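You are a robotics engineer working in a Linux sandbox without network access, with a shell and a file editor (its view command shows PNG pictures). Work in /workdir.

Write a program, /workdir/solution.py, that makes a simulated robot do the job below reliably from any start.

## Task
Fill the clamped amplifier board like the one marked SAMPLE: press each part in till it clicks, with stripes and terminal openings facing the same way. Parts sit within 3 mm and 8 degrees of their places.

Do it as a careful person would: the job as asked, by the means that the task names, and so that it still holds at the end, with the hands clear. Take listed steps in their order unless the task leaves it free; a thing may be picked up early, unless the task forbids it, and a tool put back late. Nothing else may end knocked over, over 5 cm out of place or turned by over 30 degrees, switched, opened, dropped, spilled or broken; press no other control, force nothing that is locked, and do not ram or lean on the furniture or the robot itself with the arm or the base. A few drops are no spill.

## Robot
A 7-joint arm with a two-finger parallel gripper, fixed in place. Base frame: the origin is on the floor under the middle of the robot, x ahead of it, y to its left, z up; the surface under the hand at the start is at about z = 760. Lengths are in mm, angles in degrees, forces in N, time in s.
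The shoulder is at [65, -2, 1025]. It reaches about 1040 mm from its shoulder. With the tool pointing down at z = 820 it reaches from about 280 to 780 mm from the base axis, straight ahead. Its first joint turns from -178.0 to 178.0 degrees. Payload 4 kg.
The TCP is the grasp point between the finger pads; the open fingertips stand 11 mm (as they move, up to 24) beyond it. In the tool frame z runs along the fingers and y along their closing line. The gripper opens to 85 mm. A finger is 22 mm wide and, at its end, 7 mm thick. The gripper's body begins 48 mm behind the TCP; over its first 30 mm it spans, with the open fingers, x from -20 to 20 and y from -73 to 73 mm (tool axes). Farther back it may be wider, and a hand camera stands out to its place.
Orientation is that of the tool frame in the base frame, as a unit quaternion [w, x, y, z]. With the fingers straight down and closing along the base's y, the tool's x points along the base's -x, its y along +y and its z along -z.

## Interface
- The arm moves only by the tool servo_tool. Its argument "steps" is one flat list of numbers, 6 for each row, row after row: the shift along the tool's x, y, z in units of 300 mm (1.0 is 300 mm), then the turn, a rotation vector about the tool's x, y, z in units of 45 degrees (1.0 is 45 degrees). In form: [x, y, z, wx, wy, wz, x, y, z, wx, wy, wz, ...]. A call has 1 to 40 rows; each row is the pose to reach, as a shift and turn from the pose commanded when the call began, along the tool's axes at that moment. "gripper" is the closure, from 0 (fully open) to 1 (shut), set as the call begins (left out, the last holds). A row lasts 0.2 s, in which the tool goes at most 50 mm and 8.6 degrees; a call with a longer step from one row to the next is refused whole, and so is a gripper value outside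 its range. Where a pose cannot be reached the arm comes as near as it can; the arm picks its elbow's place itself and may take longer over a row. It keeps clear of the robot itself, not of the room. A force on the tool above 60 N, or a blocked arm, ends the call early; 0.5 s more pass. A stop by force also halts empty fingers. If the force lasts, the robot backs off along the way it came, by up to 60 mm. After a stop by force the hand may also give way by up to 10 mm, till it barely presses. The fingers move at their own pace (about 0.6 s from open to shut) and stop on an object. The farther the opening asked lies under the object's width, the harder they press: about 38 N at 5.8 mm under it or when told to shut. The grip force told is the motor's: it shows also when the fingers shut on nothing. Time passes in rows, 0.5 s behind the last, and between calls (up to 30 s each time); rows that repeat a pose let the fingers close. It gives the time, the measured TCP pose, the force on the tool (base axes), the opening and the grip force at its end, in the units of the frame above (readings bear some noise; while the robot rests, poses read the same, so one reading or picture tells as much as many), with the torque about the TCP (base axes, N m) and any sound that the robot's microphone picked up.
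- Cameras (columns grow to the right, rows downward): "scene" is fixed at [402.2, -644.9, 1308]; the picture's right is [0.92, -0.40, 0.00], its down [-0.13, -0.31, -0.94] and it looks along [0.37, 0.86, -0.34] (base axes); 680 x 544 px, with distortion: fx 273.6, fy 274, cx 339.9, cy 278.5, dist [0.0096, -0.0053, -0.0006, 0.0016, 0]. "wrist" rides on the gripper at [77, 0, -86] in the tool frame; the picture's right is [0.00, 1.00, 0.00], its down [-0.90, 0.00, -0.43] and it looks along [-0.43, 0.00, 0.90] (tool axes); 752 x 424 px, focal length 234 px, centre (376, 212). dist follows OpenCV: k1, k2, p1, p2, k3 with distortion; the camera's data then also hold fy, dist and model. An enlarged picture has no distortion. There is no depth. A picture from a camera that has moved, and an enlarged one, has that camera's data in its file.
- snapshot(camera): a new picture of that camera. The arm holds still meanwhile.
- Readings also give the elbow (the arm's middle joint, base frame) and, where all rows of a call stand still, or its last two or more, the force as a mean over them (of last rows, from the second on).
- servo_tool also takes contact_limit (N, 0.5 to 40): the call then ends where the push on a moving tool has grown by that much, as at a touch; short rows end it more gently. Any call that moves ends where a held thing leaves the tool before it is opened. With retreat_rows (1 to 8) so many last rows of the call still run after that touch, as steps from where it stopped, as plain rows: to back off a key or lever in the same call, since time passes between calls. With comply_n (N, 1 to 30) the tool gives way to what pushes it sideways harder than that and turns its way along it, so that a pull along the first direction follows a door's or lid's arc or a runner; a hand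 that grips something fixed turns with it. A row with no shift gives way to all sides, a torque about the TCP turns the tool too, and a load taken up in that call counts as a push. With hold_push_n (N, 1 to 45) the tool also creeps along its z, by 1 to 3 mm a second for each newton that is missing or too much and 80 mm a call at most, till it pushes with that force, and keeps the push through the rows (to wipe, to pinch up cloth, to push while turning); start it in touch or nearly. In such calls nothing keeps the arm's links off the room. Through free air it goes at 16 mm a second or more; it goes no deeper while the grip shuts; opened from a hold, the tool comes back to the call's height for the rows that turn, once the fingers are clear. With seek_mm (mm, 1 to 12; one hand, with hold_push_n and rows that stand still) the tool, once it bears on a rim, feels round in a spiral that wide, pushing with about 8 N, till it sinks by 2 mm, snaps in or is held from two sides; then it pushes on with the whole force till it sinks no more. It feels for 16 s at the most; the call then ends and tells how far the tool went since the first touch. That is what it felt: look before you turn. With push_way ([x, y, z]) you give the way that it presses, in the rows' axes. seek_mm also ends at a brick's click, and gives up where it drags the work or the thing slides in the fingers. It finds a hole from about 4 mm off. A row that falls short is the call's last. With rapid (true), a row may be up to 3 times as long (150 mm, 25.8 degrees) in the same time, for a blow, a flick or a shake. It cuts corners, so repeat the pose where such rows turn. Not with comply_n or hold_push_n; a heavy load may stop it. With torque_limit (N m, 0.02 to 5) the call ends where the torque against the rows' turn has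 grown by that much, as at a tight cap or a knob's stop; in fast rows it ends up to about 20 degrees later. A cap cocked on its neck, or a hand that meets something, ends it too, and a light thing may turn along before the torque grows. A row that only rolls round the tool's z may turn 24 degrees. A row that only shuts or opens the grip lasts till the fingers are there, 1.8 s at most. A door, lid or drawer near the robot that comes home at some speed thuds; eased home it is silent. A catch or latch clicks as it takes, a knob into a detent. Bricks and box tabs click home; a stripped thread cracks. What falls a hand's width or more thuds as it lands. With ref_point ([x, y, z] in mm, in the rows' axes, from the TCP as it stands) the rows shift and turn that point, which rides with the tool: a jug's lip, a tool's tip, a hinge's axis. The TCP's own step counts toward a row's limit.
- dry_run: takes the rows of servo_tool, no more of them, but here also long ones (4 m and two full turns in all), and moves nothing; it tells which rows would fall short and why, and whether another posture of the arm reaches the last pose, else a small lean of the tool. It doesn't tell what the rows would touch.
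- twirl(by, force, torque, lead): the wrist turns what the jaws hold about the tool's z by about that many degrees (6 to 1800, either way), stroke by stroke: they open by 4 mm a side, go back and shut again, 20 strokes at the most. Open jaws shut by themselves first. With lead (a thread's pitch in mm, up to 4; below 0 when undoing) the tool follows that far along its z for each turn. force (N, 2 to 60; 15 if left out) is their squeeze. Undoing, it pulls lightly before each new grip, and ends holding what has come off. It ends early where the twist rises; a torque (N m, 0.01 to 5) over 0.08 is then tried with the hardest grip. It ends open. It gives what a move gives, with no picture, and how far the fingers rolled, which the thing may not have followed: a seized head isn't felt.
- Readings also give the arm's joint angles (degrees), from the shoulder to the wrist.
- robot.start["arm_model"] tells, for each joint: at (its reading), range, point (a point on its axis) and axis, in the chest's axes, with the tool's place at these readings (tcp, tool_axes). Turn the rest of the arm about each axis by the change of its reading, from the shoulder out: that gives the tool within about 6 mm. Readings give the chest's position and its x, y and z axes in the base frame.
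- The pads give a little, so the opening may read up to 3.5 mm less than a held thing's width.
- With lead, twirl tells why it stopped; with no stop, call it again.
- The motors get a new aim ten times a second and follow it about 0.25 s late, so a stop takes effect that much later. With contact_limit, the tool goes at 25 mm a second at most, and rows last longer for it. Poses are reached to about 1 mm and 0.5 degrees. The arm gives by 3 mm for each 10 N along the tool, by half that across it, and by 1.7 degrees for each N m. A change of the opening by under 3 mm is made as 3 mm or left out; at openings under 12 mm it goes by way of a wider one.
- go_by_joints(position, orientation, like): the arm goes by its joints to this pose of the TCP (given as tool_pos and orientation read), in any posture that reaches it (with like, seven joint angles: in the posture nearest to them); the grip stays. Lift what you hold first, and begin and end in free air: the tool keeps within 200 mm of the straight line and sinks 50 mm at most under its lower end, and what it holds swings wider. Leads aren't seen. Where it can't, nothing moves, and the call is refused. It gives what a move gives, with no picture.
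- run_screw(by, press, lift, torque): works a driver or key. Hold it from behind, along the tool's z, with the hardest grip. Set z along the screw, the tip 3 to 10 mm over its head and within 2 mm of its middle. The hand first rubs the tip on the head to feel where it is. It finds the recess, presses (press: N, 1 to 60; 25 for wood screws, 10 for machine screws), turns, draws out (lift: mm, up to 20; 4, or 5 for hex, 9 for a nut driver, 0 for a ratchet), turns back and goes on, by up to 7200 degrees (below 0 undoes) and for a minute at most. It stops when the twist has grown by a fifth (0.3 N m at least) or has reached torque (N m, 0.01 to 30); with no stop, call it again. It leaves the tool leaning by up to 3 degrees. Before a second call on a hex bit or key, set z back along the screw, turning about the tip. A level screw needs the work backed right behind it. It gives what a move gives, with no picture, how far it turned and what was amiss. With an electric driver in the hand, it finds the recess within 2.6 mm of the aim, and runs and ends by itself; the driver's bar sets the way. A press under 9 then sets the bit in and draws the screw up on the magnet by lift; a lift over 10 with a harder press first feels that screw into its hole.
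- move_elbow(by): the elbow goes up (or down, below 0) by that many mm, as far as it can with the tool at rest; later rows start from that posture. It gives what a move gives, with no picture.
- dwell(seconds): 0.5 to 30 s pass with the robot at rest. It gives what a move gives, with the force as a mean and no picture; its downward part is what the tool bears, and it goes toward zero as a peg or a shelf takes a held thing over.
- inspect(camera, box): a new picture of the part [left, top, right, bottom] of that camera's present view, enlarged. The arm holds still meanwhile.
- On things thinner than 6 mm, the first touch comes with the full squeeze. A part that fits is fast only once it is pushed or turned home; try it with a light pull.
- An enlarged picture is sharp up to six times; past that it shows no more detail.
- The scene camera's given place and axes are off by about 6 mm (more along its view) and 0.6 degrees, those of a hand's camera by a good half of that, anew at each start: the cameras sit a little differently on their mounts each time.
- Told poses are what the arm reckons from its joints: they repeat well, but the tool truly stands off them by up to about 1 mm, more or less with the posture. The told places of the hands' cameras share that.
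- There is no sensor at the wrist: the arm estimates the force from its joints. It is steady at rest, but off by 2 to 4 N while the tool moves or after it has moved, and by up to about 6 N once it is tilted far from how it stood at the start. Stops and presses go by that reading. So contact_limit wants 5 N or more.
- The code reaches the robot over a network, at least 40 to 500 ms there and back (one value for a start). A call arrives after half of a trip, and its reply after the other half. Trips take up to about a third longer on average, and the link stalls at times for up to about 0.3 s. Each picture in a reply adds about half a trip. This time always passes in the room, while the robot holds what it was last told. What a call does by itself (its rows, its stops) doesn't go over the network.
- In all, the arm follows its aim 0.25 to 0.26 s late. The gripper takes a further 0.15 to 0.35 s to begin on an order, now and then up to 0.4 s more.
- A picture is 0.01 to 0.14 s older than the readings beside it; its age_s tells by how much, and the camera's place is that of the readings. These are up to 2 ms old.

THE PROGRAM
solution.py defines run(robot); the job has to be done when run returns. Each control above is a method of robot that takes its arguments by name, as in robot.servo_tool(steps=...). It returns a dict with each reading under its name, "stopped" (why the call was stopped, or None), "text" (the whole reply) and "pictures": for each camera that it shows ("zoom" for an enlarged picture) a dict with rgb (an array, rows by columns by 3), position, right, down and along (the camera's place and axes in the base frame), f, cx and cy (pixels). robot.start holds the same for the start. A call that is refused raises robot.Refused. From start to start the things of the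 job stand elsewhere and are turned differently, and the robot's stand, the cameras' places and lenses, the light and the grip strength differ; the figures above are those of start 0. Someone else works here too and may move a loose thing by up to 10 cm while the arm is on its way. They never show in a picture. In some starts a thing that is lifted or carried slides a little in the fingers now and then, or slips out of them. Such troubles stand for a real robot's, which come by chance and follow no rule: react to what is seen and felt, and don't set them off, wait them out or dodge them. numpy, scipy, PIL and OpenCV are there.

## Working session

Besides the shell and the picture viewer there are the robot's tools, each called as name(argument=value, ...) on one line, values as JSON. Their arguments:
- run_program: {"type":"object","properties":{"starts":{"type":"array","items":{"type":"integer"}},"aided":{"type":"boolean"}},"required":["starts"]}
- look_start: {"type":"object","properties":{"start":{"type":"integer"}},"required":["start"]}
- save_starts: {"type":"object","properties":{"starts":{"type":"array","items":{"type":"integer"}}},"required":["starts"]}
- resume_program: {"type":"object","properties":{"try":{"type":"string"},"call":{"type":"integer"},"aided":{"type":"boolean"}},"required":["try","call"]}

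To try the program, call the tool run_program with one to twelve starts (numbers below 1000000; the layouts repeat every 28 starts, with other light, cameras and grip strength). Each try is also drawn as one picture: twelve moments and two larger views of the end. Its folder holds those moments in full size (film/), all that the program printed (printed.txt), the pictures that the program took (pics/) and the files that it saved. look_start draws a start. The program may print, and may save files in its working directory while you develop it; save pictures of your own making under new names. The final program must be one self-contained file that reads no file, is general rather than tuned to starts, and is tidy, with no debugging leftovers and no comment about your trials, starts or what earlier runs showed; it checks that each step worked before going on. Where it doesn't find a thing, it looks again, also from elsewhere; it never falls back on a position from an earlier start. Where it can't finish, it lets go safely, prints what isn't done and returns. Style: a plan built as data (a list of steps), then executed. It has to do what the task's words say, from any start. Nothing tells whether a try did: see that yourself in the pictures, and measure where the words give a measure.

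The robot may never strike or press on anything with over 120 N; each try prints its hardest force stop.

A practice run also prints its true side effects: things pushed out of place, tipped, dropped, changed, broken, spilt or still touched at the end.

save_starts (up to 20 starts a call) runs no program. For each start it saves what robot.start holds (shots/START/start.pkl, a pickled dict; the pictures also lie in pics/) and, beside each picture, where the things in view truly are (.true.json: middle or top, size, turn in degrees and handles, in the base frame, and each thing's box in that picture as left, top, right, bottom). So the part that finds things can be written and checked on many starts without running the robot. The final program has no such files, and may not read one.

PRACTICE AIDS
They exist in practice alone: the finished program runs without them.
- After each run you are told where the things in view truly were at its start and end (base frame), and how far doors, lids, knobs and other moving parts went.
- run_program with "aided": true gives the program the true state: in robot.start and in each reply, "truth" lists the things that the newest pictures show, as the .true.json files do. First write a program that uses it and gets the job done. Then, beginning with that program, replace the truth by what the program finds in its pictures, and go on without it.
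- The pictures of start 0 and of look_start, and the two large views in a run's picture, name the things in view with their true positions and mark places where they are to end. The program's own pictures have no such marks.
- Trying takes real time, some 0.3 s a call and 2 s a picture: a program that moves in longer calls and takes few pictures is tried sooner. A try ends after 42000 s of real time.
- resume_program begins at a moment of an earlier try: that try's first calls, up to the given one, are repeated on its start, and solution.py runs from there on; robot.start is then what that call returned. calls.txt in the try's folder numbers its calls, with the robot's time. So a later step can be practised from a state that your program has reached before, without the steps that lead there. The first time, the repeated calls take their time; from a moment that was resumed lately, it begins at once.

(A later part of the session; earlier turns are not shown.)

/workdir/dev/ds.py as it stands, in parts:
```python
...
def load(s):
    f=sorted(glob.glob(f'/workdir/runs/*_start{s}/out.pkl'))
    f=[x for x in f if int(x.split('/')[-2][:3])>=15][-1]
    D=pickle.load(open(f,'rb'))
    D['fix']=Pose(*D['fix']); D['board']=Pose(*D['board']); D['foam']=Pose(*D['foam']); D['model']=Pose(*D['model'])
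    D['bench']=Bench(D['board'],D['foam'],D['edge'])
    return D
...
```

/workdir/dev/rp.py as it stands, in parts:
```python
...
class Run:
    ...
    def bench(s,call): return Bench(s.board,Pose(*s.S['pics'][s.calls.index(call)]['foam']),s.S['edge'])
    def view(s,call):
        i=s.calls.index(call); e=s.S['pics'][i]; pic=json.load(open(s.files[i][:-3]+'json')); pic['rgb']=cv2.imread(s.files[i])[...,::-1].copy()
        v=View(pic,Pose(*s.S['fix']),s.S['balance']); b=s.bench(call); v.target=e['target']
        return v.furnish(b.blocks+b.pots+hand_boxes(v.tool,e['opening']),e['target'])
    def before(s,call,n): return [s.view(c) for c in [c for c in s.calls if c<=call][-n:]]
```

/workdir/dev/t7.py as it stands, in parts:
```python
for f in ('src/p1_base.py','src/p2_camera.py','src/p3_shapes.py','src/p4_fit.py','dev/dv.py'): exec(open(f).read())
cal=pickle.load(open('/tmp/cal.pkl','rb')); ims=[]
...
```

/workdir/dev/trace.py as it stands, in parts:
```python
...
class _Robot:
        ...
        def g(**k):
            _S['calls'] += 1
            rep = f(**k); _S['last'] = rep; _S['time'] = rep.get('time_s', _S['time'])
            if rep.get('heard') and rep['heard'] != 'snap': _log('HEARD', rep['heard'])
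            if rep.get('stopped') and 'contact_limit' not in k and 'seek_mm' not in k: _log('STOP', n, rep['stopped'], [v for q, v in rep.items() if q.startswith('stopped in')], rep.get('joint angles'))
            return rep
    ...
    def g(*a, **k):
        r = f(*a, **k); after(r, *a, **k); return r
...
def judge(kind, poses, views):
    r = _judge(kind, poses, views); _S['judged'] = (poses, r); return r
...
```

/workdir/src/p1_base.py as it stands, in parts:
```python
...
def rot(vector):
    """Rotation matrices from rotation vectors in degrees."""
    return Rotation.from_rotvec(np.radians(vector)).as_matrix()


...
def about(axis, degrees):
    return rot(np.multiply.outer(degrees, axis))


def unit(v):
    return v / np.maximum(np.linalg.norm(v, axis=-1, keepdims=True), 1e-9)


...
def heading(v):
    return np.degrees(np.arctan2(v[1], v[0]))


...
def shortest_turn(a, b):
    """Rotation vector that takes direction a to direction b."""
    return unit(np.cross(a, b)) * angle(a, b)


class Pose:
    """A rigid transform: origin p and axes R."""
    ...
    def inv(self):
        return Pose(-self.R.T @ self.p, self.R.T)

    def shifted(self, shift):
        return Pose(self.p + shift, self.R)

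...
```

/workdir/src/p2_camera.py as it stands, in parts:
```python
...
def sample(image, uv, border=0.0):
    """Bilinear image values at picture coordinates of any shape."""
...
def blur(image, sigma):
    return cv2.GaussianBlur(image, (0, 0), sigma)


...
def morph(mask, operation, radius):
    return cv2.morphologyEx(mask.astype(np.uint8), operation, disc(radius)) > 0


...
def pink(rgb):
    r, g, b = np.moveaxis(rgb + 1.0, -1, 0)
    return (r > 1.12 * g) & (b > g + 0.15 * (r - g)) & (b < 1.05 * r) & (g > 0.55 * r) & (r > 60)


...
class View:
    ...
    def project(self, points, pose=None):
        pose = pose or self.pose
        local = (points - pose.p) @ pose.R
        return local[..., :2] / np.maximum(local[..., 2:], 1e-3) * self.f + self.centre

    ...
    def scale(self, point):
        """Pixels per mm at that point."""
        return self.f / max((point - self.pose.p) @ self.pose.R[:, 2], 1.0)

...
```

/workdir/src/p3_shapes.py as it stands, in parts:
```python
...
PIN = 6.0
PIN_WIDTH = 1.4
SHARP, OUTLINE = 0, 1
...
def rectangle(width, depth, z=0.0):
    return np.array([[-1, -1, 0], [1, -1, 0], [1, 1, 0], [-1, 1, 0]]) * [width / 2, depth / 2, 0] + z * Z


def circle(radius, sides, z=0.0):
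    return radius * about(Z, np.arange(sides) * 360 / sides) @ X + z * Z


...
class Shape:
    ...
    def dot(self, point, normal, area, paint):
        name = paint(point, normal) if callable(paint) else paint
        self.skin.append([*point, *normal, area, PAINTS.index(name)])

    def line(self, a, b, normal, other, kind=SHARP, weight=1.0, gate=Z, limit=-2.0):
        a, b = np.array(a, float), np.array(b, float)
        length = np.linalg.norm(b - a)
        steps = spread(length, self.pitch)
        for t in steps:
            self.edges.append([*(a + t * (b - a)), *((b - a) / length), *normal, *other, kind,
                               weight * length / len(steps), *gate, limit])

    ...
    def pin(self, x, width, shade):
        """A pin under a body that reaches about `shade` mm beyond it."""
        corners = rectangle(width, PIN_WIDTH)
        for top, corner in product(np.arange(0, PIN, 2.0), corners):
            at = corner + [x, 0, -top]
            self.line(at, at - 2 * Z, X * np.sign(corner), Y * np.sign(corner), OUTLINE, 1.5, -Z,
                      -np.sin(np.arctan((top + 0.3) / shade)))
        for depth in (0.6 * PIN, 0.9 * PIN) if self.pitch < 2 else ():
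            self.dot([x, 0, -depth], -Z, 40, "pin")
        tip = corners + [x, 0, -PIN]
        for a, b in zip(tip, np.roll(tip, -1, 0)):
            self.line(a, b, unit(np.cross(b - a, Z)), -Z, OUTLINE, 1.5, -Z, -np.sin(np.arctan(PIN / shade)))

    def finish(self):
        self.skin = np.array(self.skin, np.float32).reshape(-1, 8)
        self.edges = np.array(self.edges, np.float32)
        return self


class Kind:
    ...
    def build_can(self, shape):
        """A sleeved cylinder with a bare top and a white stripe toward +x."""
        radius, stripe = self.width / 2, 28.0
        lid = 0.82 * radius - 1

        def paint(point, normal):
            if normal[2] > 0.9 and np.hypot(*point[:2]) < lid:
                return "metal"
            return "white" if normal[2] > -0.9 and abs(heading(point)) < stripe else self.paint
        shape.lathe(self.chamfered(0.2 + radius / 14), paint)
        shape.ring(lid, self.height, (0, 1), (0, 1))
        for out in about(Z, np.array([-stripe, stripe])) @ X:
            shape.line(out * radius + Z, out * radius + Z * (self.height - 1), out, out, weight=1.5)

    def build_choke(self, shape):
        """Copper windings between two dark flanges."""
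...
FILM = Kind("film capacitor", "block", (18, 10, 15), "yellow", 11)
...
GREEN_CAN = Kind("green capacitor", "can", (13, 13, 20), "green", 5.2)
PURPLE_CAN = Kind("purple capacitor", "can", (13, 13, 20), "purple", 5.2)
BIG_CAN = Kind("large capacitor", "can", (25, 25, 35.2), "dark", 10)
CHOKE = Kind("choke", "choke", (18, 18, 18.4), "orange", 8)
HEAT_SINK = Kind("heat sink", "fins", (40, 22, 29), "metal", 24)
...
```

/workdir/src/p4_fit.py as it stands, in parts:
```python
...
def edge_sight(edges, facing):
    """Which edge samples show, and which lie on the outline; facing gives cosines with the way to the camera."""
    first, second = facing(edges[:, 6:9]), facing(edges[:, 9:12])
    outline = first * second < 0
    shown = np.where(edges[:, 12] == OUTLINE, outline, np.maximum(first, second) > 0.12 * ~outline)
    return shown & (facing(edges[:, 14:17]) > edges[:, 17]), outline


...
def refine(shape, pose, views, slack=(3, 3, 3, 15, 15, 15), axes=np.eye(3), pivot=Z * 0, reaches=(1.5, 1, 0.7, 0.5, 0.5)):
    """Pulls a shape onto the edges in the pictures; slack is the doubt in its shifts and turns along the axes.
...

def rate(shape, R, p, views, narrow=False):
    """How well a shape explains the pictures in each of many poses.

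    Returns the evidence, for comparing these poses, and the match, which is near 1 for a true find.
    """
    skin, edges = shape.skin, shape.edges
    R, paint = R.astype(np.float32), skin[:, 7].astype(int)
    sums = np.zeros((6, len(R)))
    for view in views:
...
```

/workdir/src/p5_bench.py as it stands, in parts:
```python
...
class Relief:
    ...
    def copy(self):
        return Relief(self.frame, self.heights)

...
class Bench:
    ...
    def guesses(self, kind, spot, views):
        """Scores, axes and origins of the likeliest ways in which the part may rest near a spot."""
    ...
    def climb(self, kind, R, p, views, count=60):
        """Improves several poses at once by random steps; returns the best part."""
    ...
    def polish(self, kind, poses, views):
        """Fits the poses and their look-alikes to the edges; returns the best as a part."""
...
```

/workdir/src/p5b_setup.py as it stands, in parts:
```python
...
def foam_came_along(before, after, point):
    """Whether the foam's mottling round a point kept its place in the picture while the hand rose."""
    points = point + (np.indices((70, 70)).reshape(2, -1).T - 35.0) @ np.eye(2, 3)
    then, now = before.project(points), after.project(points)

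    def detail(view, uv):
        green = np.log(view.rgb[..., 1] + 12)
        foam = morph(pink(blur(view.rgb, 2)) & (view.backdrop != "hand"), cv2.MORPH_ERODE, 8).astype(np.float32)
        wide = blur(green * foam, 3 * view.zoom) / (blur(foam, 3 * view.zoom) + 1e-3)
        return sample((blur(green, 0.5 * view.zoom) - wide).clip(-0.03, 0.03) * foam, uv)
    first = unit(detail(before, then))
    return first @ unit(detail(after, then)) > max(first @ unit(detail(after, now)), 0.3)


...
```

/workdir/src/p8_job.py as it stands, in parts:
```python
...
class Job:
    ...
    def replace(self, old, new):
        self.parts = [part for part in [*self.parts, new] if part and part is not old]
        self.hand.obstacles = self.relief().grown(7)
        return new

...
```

View /tmp/g.jpg

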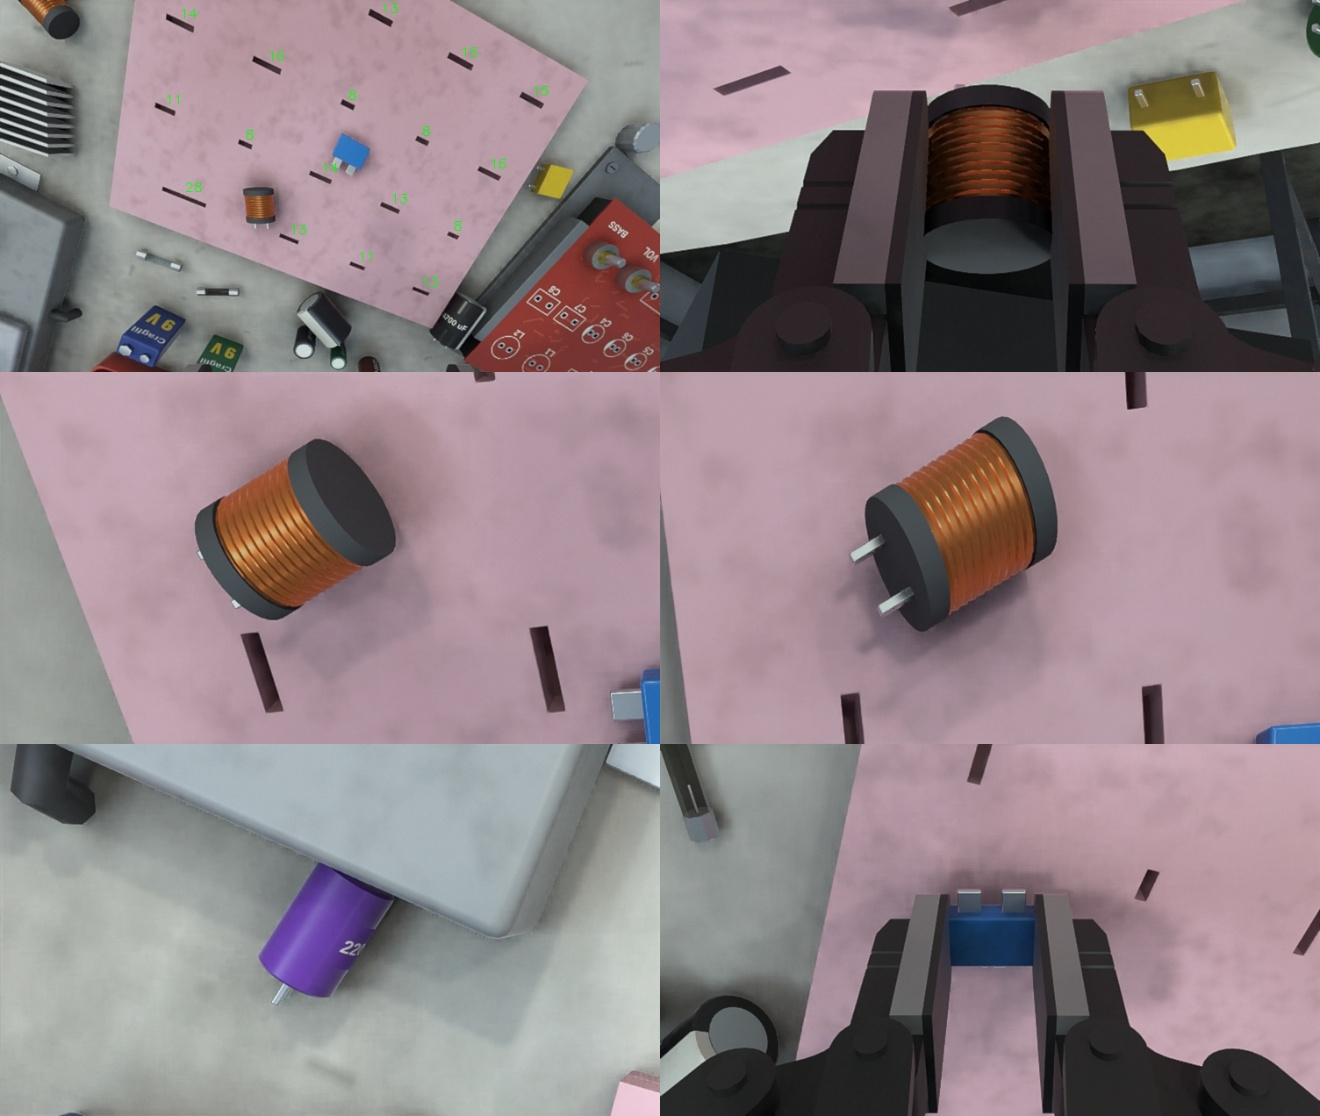

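```bash
cd /workdir; cat > /tmp/a.py <<'EOF'
exec(open('/workdir/dev/rp.py').read())
import time
r=Run(22); L=[]
for c in (390,83,103,144,179,395,505,632,760,853,912,978):
    a,bb=r.before(c,2); point=a.target
    points = point + (np.indices((140, 140)).reshape(2, -1).T*.7 - 49.0) @ np.eye(2, 3)
    then, now = a.project(points), bb.project(points)
    def detail(view, uv):
        green = np.log(view.rgb[..., 1] + 12)
        foam = morph(morph(pink(blur(view.rgb, 2)), cv2.MORPH_CLOSE, 2.5*view.zoom) & (view.backdrop != "hand"), cv2.MORPH_ERODE, 8).astype(np.float32)
        wide = blur(green * foam, 2 * view.zoom) / (blur(foam, 2 * view.zoom) + 1e-3)
        return sample((blur(green, 0.5 * view.zoom) - wide).clip(-0.1, 0.1) * foam, uv)
    f=unit(detail(a,then)); print(c, round(f@unit(detail(bb,then)),2), round(f@unit(detail(bb,now)),2), end=' | ')
print()
def ov(view,kind,pose,size=330):
    img = np.clip(view.rgb[..., ::-1], 0, 255).astype('u1').copy()
    e = kind.fine.edges; way = unit(pose.inv() @ view.pose.p - e[:, :3]); sh, _ = edge_sight(e, lambda c: (way * c).sum(1))
    for u, v in view.project(pose @ e[sh, :3]): cv2.circle(img, (int(u), int(v)), 1, (0, 255, 0), -1)
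    c = pose @ kind.middle; u, v = view.project(c); h = (kind.size.max()*.5+9) * view.scale(c)
    return cv2.warpAffine(img, np.array([[size / 2 / h, 0, size / 2 - u * size / 2 / h], [0, size / 2 / h, size / 2 - v * size / 2 / h]]), (size, size))
for c,kind in ((447,CHOKE),(582,GREEN_CAN),(598,GREEN_CAN),(668,PURPLE_CAN)):
    V=r.before(c,2); b=r.bench(c); t=time.time()
    p=b.climb(kind,*b.guesses(kind,V[0].target,V)[1:],V); print(c,round(p.score,2),'t',round(time.time()-t,1), 'roll',round(np.degrees(np.arcsin(p.pose.R[2,0]))), 'yaw', round(heading((b.foam.inv()@p.pose).R[:,0])))
    rolls=np.arange(-45,46,5); ev,m=judge(kind,[p.pose@Pose(R=about(Z,x)) for x in rolls],V); print(np.round(ev-ev.max()).astype(int))
    L+=[ov(v,kind,p.pose) for v in V]
cv2.imwrite('/tmp/g.jpg',np.vstack([np.hstack(L[i:i+4]) for i in (0,4)]))
EOF
python /tmp/a.py
```

```text
390 0.28 0.67 | 83 0.53 -0.08 | 103 0.12 0.76 | 144 0.12 0.55 | 179 0.12 0.73 | 395 0.06 0.64 | 505 0.07 0.65 | 632 0.16 0.94 | 760 -0.05 0.86 | 853 -0.18 0.87 | 912 -0.02 0.84 | 978 -0.05 0.78 | 
447 0.84 t 0.7 roll 30 yaw 22
[ -3  -2  -1  -2  -1  -1  -2  -1   0   0  -1  -3  -6  -8 -12 -13 -12 -11 -12]
582 0.71 t 0.6 roll 75 yaw 12
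[-76 -73 -71 -64 -58 -51 -47 -39 -20   0 -31 -52 -60 -61 -62 -71 -79 -81 -81]
598 0.77 t 0.6 roll 0 yaw -159
[-10  -9  -6  -4  -3  -2   0  -4   0   0  -3  -4  -6  -8  -8  -7  -9  -9 -11]
668 0.9 t 0.6 roll 1 yaw 23
[-10  -6  -5  -1  -1  -3  -7  -3   0  -1  -4  -5  -8  -7  -9 -10 -11 -11 -13]
```

View /tmp/g.jpg

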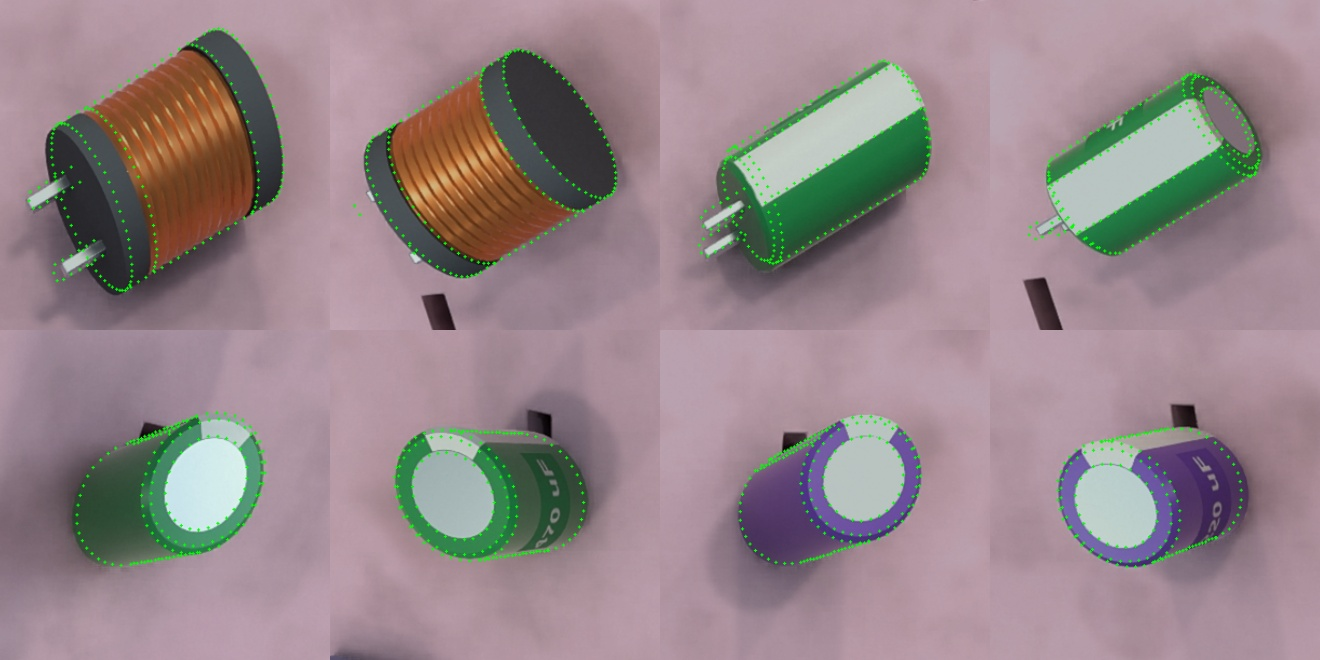

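```bash
cd /workdir; python - <<'EOF'
import json,glob
S={}
for f in glob.glob('shots/*/pics/*.true.json')[:30]:
    d=json.load(open(f)); d=d if isinstance(d,list) else d.get('things',d)
    for t in d: S.setdefault(t['name'],t)
for k,t in S.items(): print(k,t.get('size'),end='; ')
print(); print(t)
EOF
cat > dev/ed.py <<'EOF'
def sub(f,a,b,n=1):
    f='/workdir/'+f; s=open(f).read(); assert s.count(a)>=1,(f,a); open(f,'w').write(s.replace(a,b) if n==0 else s.replace(a,b,n))
def cut(f,a,b,new):
    f='/workdir/'+f; s=open(f).read(); i=s.index(a); j=s.index(b,i) if b else len(s); open(f,'w').write(s[:i]+new+s[j:])
EOF
python - <<'EOF'
exec(open('/workdir/dev/ed.py').read())
sub('src/p3_shapes.py','''out, out, weight=1.5)
''','''out, out, weight=1.5)
            shape.line(out * lid + Z * self.height, out * (radius - 0.4) + Z * self.height, Z, Z, weight=4.0)
''')
cut('src/p5b_setup.py','    """Whether the foam\'s mottling','    first = unit(','''    """Whether the foam's slots and mottling round a point kept their place in the picture while the hand rose."""
    points = point + (0.7 * np.indices((140, 140)).reshape(2, -1).T - 49) @ np.eye(2, 3)
    then, now = before.project(points), after.project(points)

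    def detail(view, uv):
        green = np.log(view.rgb[..., 1] + 12)
        foam = morph(pink(blur(view.rgb, 2)), cv2.MORPH_CLOSE, 2.5 * view.zoom) & (view.backdrop != "hand")
        foam = morph(foam, cv2.MORPH_ERODE, 8).astype(np.float32)
        wide = blur(green * foam, 2 * view.zoom) / (blur(foam, 2 * view.zoom) + 1e-3)
        return sample((blur(green, 0.5 * view.zoom) - wide).clip(-0.1, 0.1) * foam, uv)
''')
sub('src/p5b_setup.py',"first @ unit(detail(after, now)), 0.3)","first @ unit(detail(after, now)), 0.2)")
sub('src/p4_fit.py','''def rate(shape''','''def align(views, part):
    """Shifts each camera by the little that makes its picture agree with the others about the part."""
    for view in views:
        sight = rot(shortest_turn(Z, view.pose.p - part.centre))
        pose = refine(part.kind.fine, part.pose, [view], (0.7, 0.7, 0.01, 0.01, 0.01, 0.01), sight)[0]
        view.pose = view.pose.shifted(part.pose.p - pose.p)


def rate(shape''')
s=open('/tmp/a.py').read()
s=s[:s.index('for c in (390')]+s[s.index('def ov('):]
s=s.replace("V[0].target,V)[1:],V);","V[0].target,V)[1:],V)\n    for _ in range(2): align(V,p); p=b.polish(kind,[p.pose],V)\n   ")
open('/tmp/a.py','w').write(s)
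open('/workdir/dev/rp.py','a').write(s[s.index('def ov('):s.index('for c,kind')])
EOF
python /tmp/a.py
```

```text
red plug fuse [19.0, 5.0, 18.0]; blue plug fuse [19.0, 5.0, 18.0]; yellow film capacitor [18.0, 10.0, 21.0]; grey terminal block [20.0, 12.0, 21.0]; orange relay [20.0, 16.0, 22.0]; copper choke [18.0, 18.0, 24.0]; slim green capacitor [13.0, 13.0, 26.0]; slim purple capacitor [13.0, 13.0, 26.0]; heat sink [40.0, 22.0, 35.0]; large black capacitor [25.0, 25.0, 41.0]; 
{'name': 'large black capacitor', 'centre': [456.0, 268.0, 777.0], 'size': [25.0, 25.0, 41.0], 'yaw': -144.0, 'tilt': 90, 'foot_top_z': [763.0, 792.0], 'box': [346, 238, 370, 260]}
447 0.91 t 0.9 roll 30 yaw 22
[ -6  -6  -6  -5  -2  -3  -2  -2   0   0  -2  -4  -6  -9 -12 -14 -14 -13 -14]
582 0.73 t 0.9 roll 75 yaw 13
[-81 -79 -76 -70 -62 -55 -51 -44 -23   0 -34 -56 -64 -65 -65 -76 -82 -86 -86]
598 0.83 t 0.8 roll 0 yaw 180
[-22 -20 -19 -23 -21 -21 -17 -16  -9   0 -11 -16 -16 -11 -16 -17 -18 -21 -20]
668 0.95 t 0.7 roll 0 yaw -3
[-28 -27 -24 -22 -24 -22 -19 -18 -10   0 -12 -19 -19 -13 -13 -16 -17 -20 -19]
```

View /tmp/g.jpg

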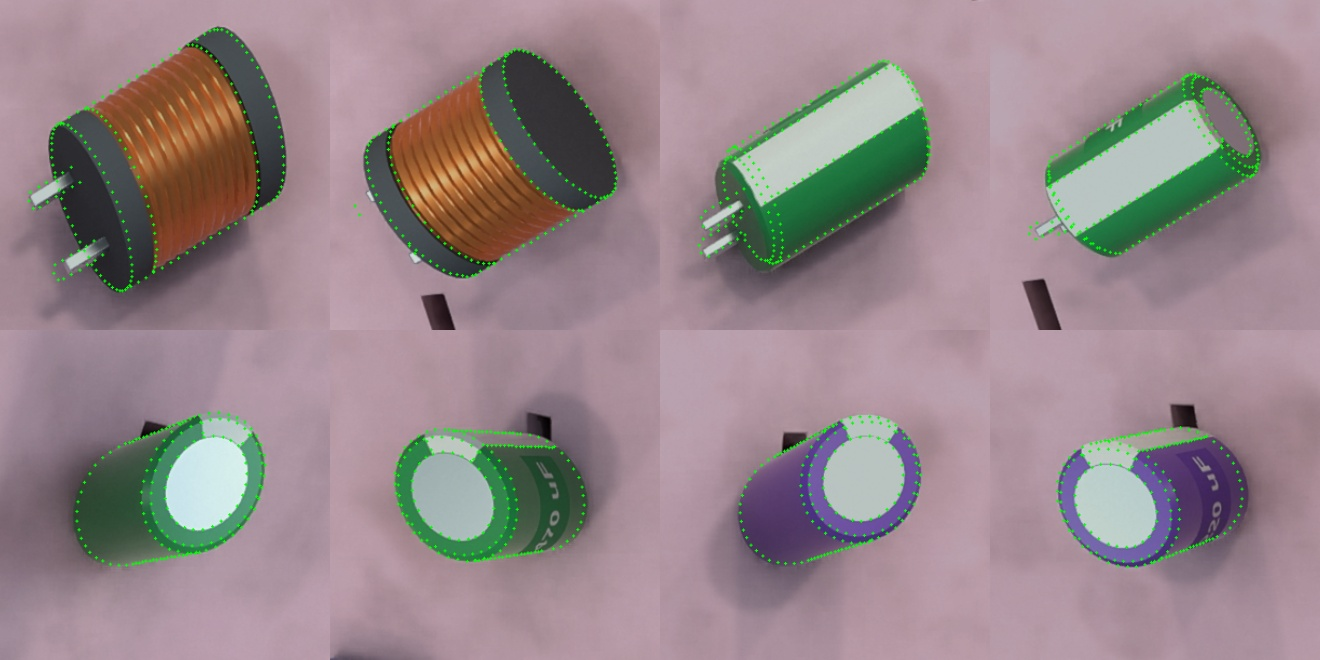

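```bash
cd /workdir; python - <<'EOF'
exec(open('/workdir/dev/ed.py').read())
cut('src/p3_shapes.py','        corners = rectangle(width, PIN_WIDTH)','    def finish','''        corners, length, weight = rectangle(width, PIN_WIDTH), PIN - 1, 3.0 if self.pitch < 2 else 1.5
        for top, corner in product(np.arange(4) * length / 4, corners):
            at = corner + [x, 0, -top]
            self.line(at, at - length / 4 * Z, X * np.sign(corner), Y * np.sign(corner), OUTLINE, weight, -Z,
                      -np.sin(np.arctan((top + 0.3) / shade)))
        for depth in (0.55 * length, 0.85 * length) if self.pitch < 2 else ():
            self.dot([x, 0, -depth], -Z, 40, "pin")
        tip = corners + [x, 0, -length]
        for a, b in zip(tip, np.roll(tip, -1, 0)):
            self.line(a, b, unit(np.cross(b - a, Z)), -Z, OUTLINE, weight, -Z, -np.sin(np.arctan(length / shade)))

''')
sub('src/p3_shapes.py','"choke", (18, 18, 18.4)','"choke", (18, 18, 18.2)')
s=open('/tmp/a.py').read().replace("(598,GREEN_CAN),(668,PURPLE_CAN)","(2379,CHOKE),(814,FILM)")
open('/tmp/a.py','w').write(s)
EOF
grep -e 'study choke.*tilt 9' -e 'study choke.*tilt 8' runs/022_start6/log.txt; python /tmp/a.py
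```

```text
[432 804s] study choke at [-234.1   83.7   16.1] tilt 90 score 0.89 moved 0.4 175
[447 840s] study choke at [28.5 47.4  7.5] tilt 90 score 0.84 moved 5.8 162
[2380 4438s] study choke at [157.8   1.4  -5.8] tilt 93 score 0.84 moved 0.8 3
[2442 4550s] study choke at [ 27.  -23.3   7.7] tilt 90 score 0.84 moved 0.6 155
[2464 4582s] study choke at [ 25.8 -23.2   7.5] tilt 90 score 0.88 moved 1.1 168
[2485 4618s] study choke at [-23.6 -22.8   7.9] tilt 92 score 0.75 moved 1.7 19
447 0.83 t 0.9 roll 4 yaw 22
[-15 -20 -21 -17 -10  -6  -3  -3   0   0  -2  -2  -2  -3  -4  -6 -11 -14 -18]
582 0.68 t 0.8 roll 76 yaw 14
[-87 -84 -80 -72 -64 -56 -53 -45 -24   0 -32 -55 -61 -64 -67 -76 -82 -87 -88]Traceback (most recent call last):
  File "/tmp/a.py", line 11, in <module>
    V=r.before(c,2); b=r.bench(c); t=time.time()
                       ~~~~~~~^^^
  File "<string>", line 9, in bench
ValueError: 2379 is not in list
```

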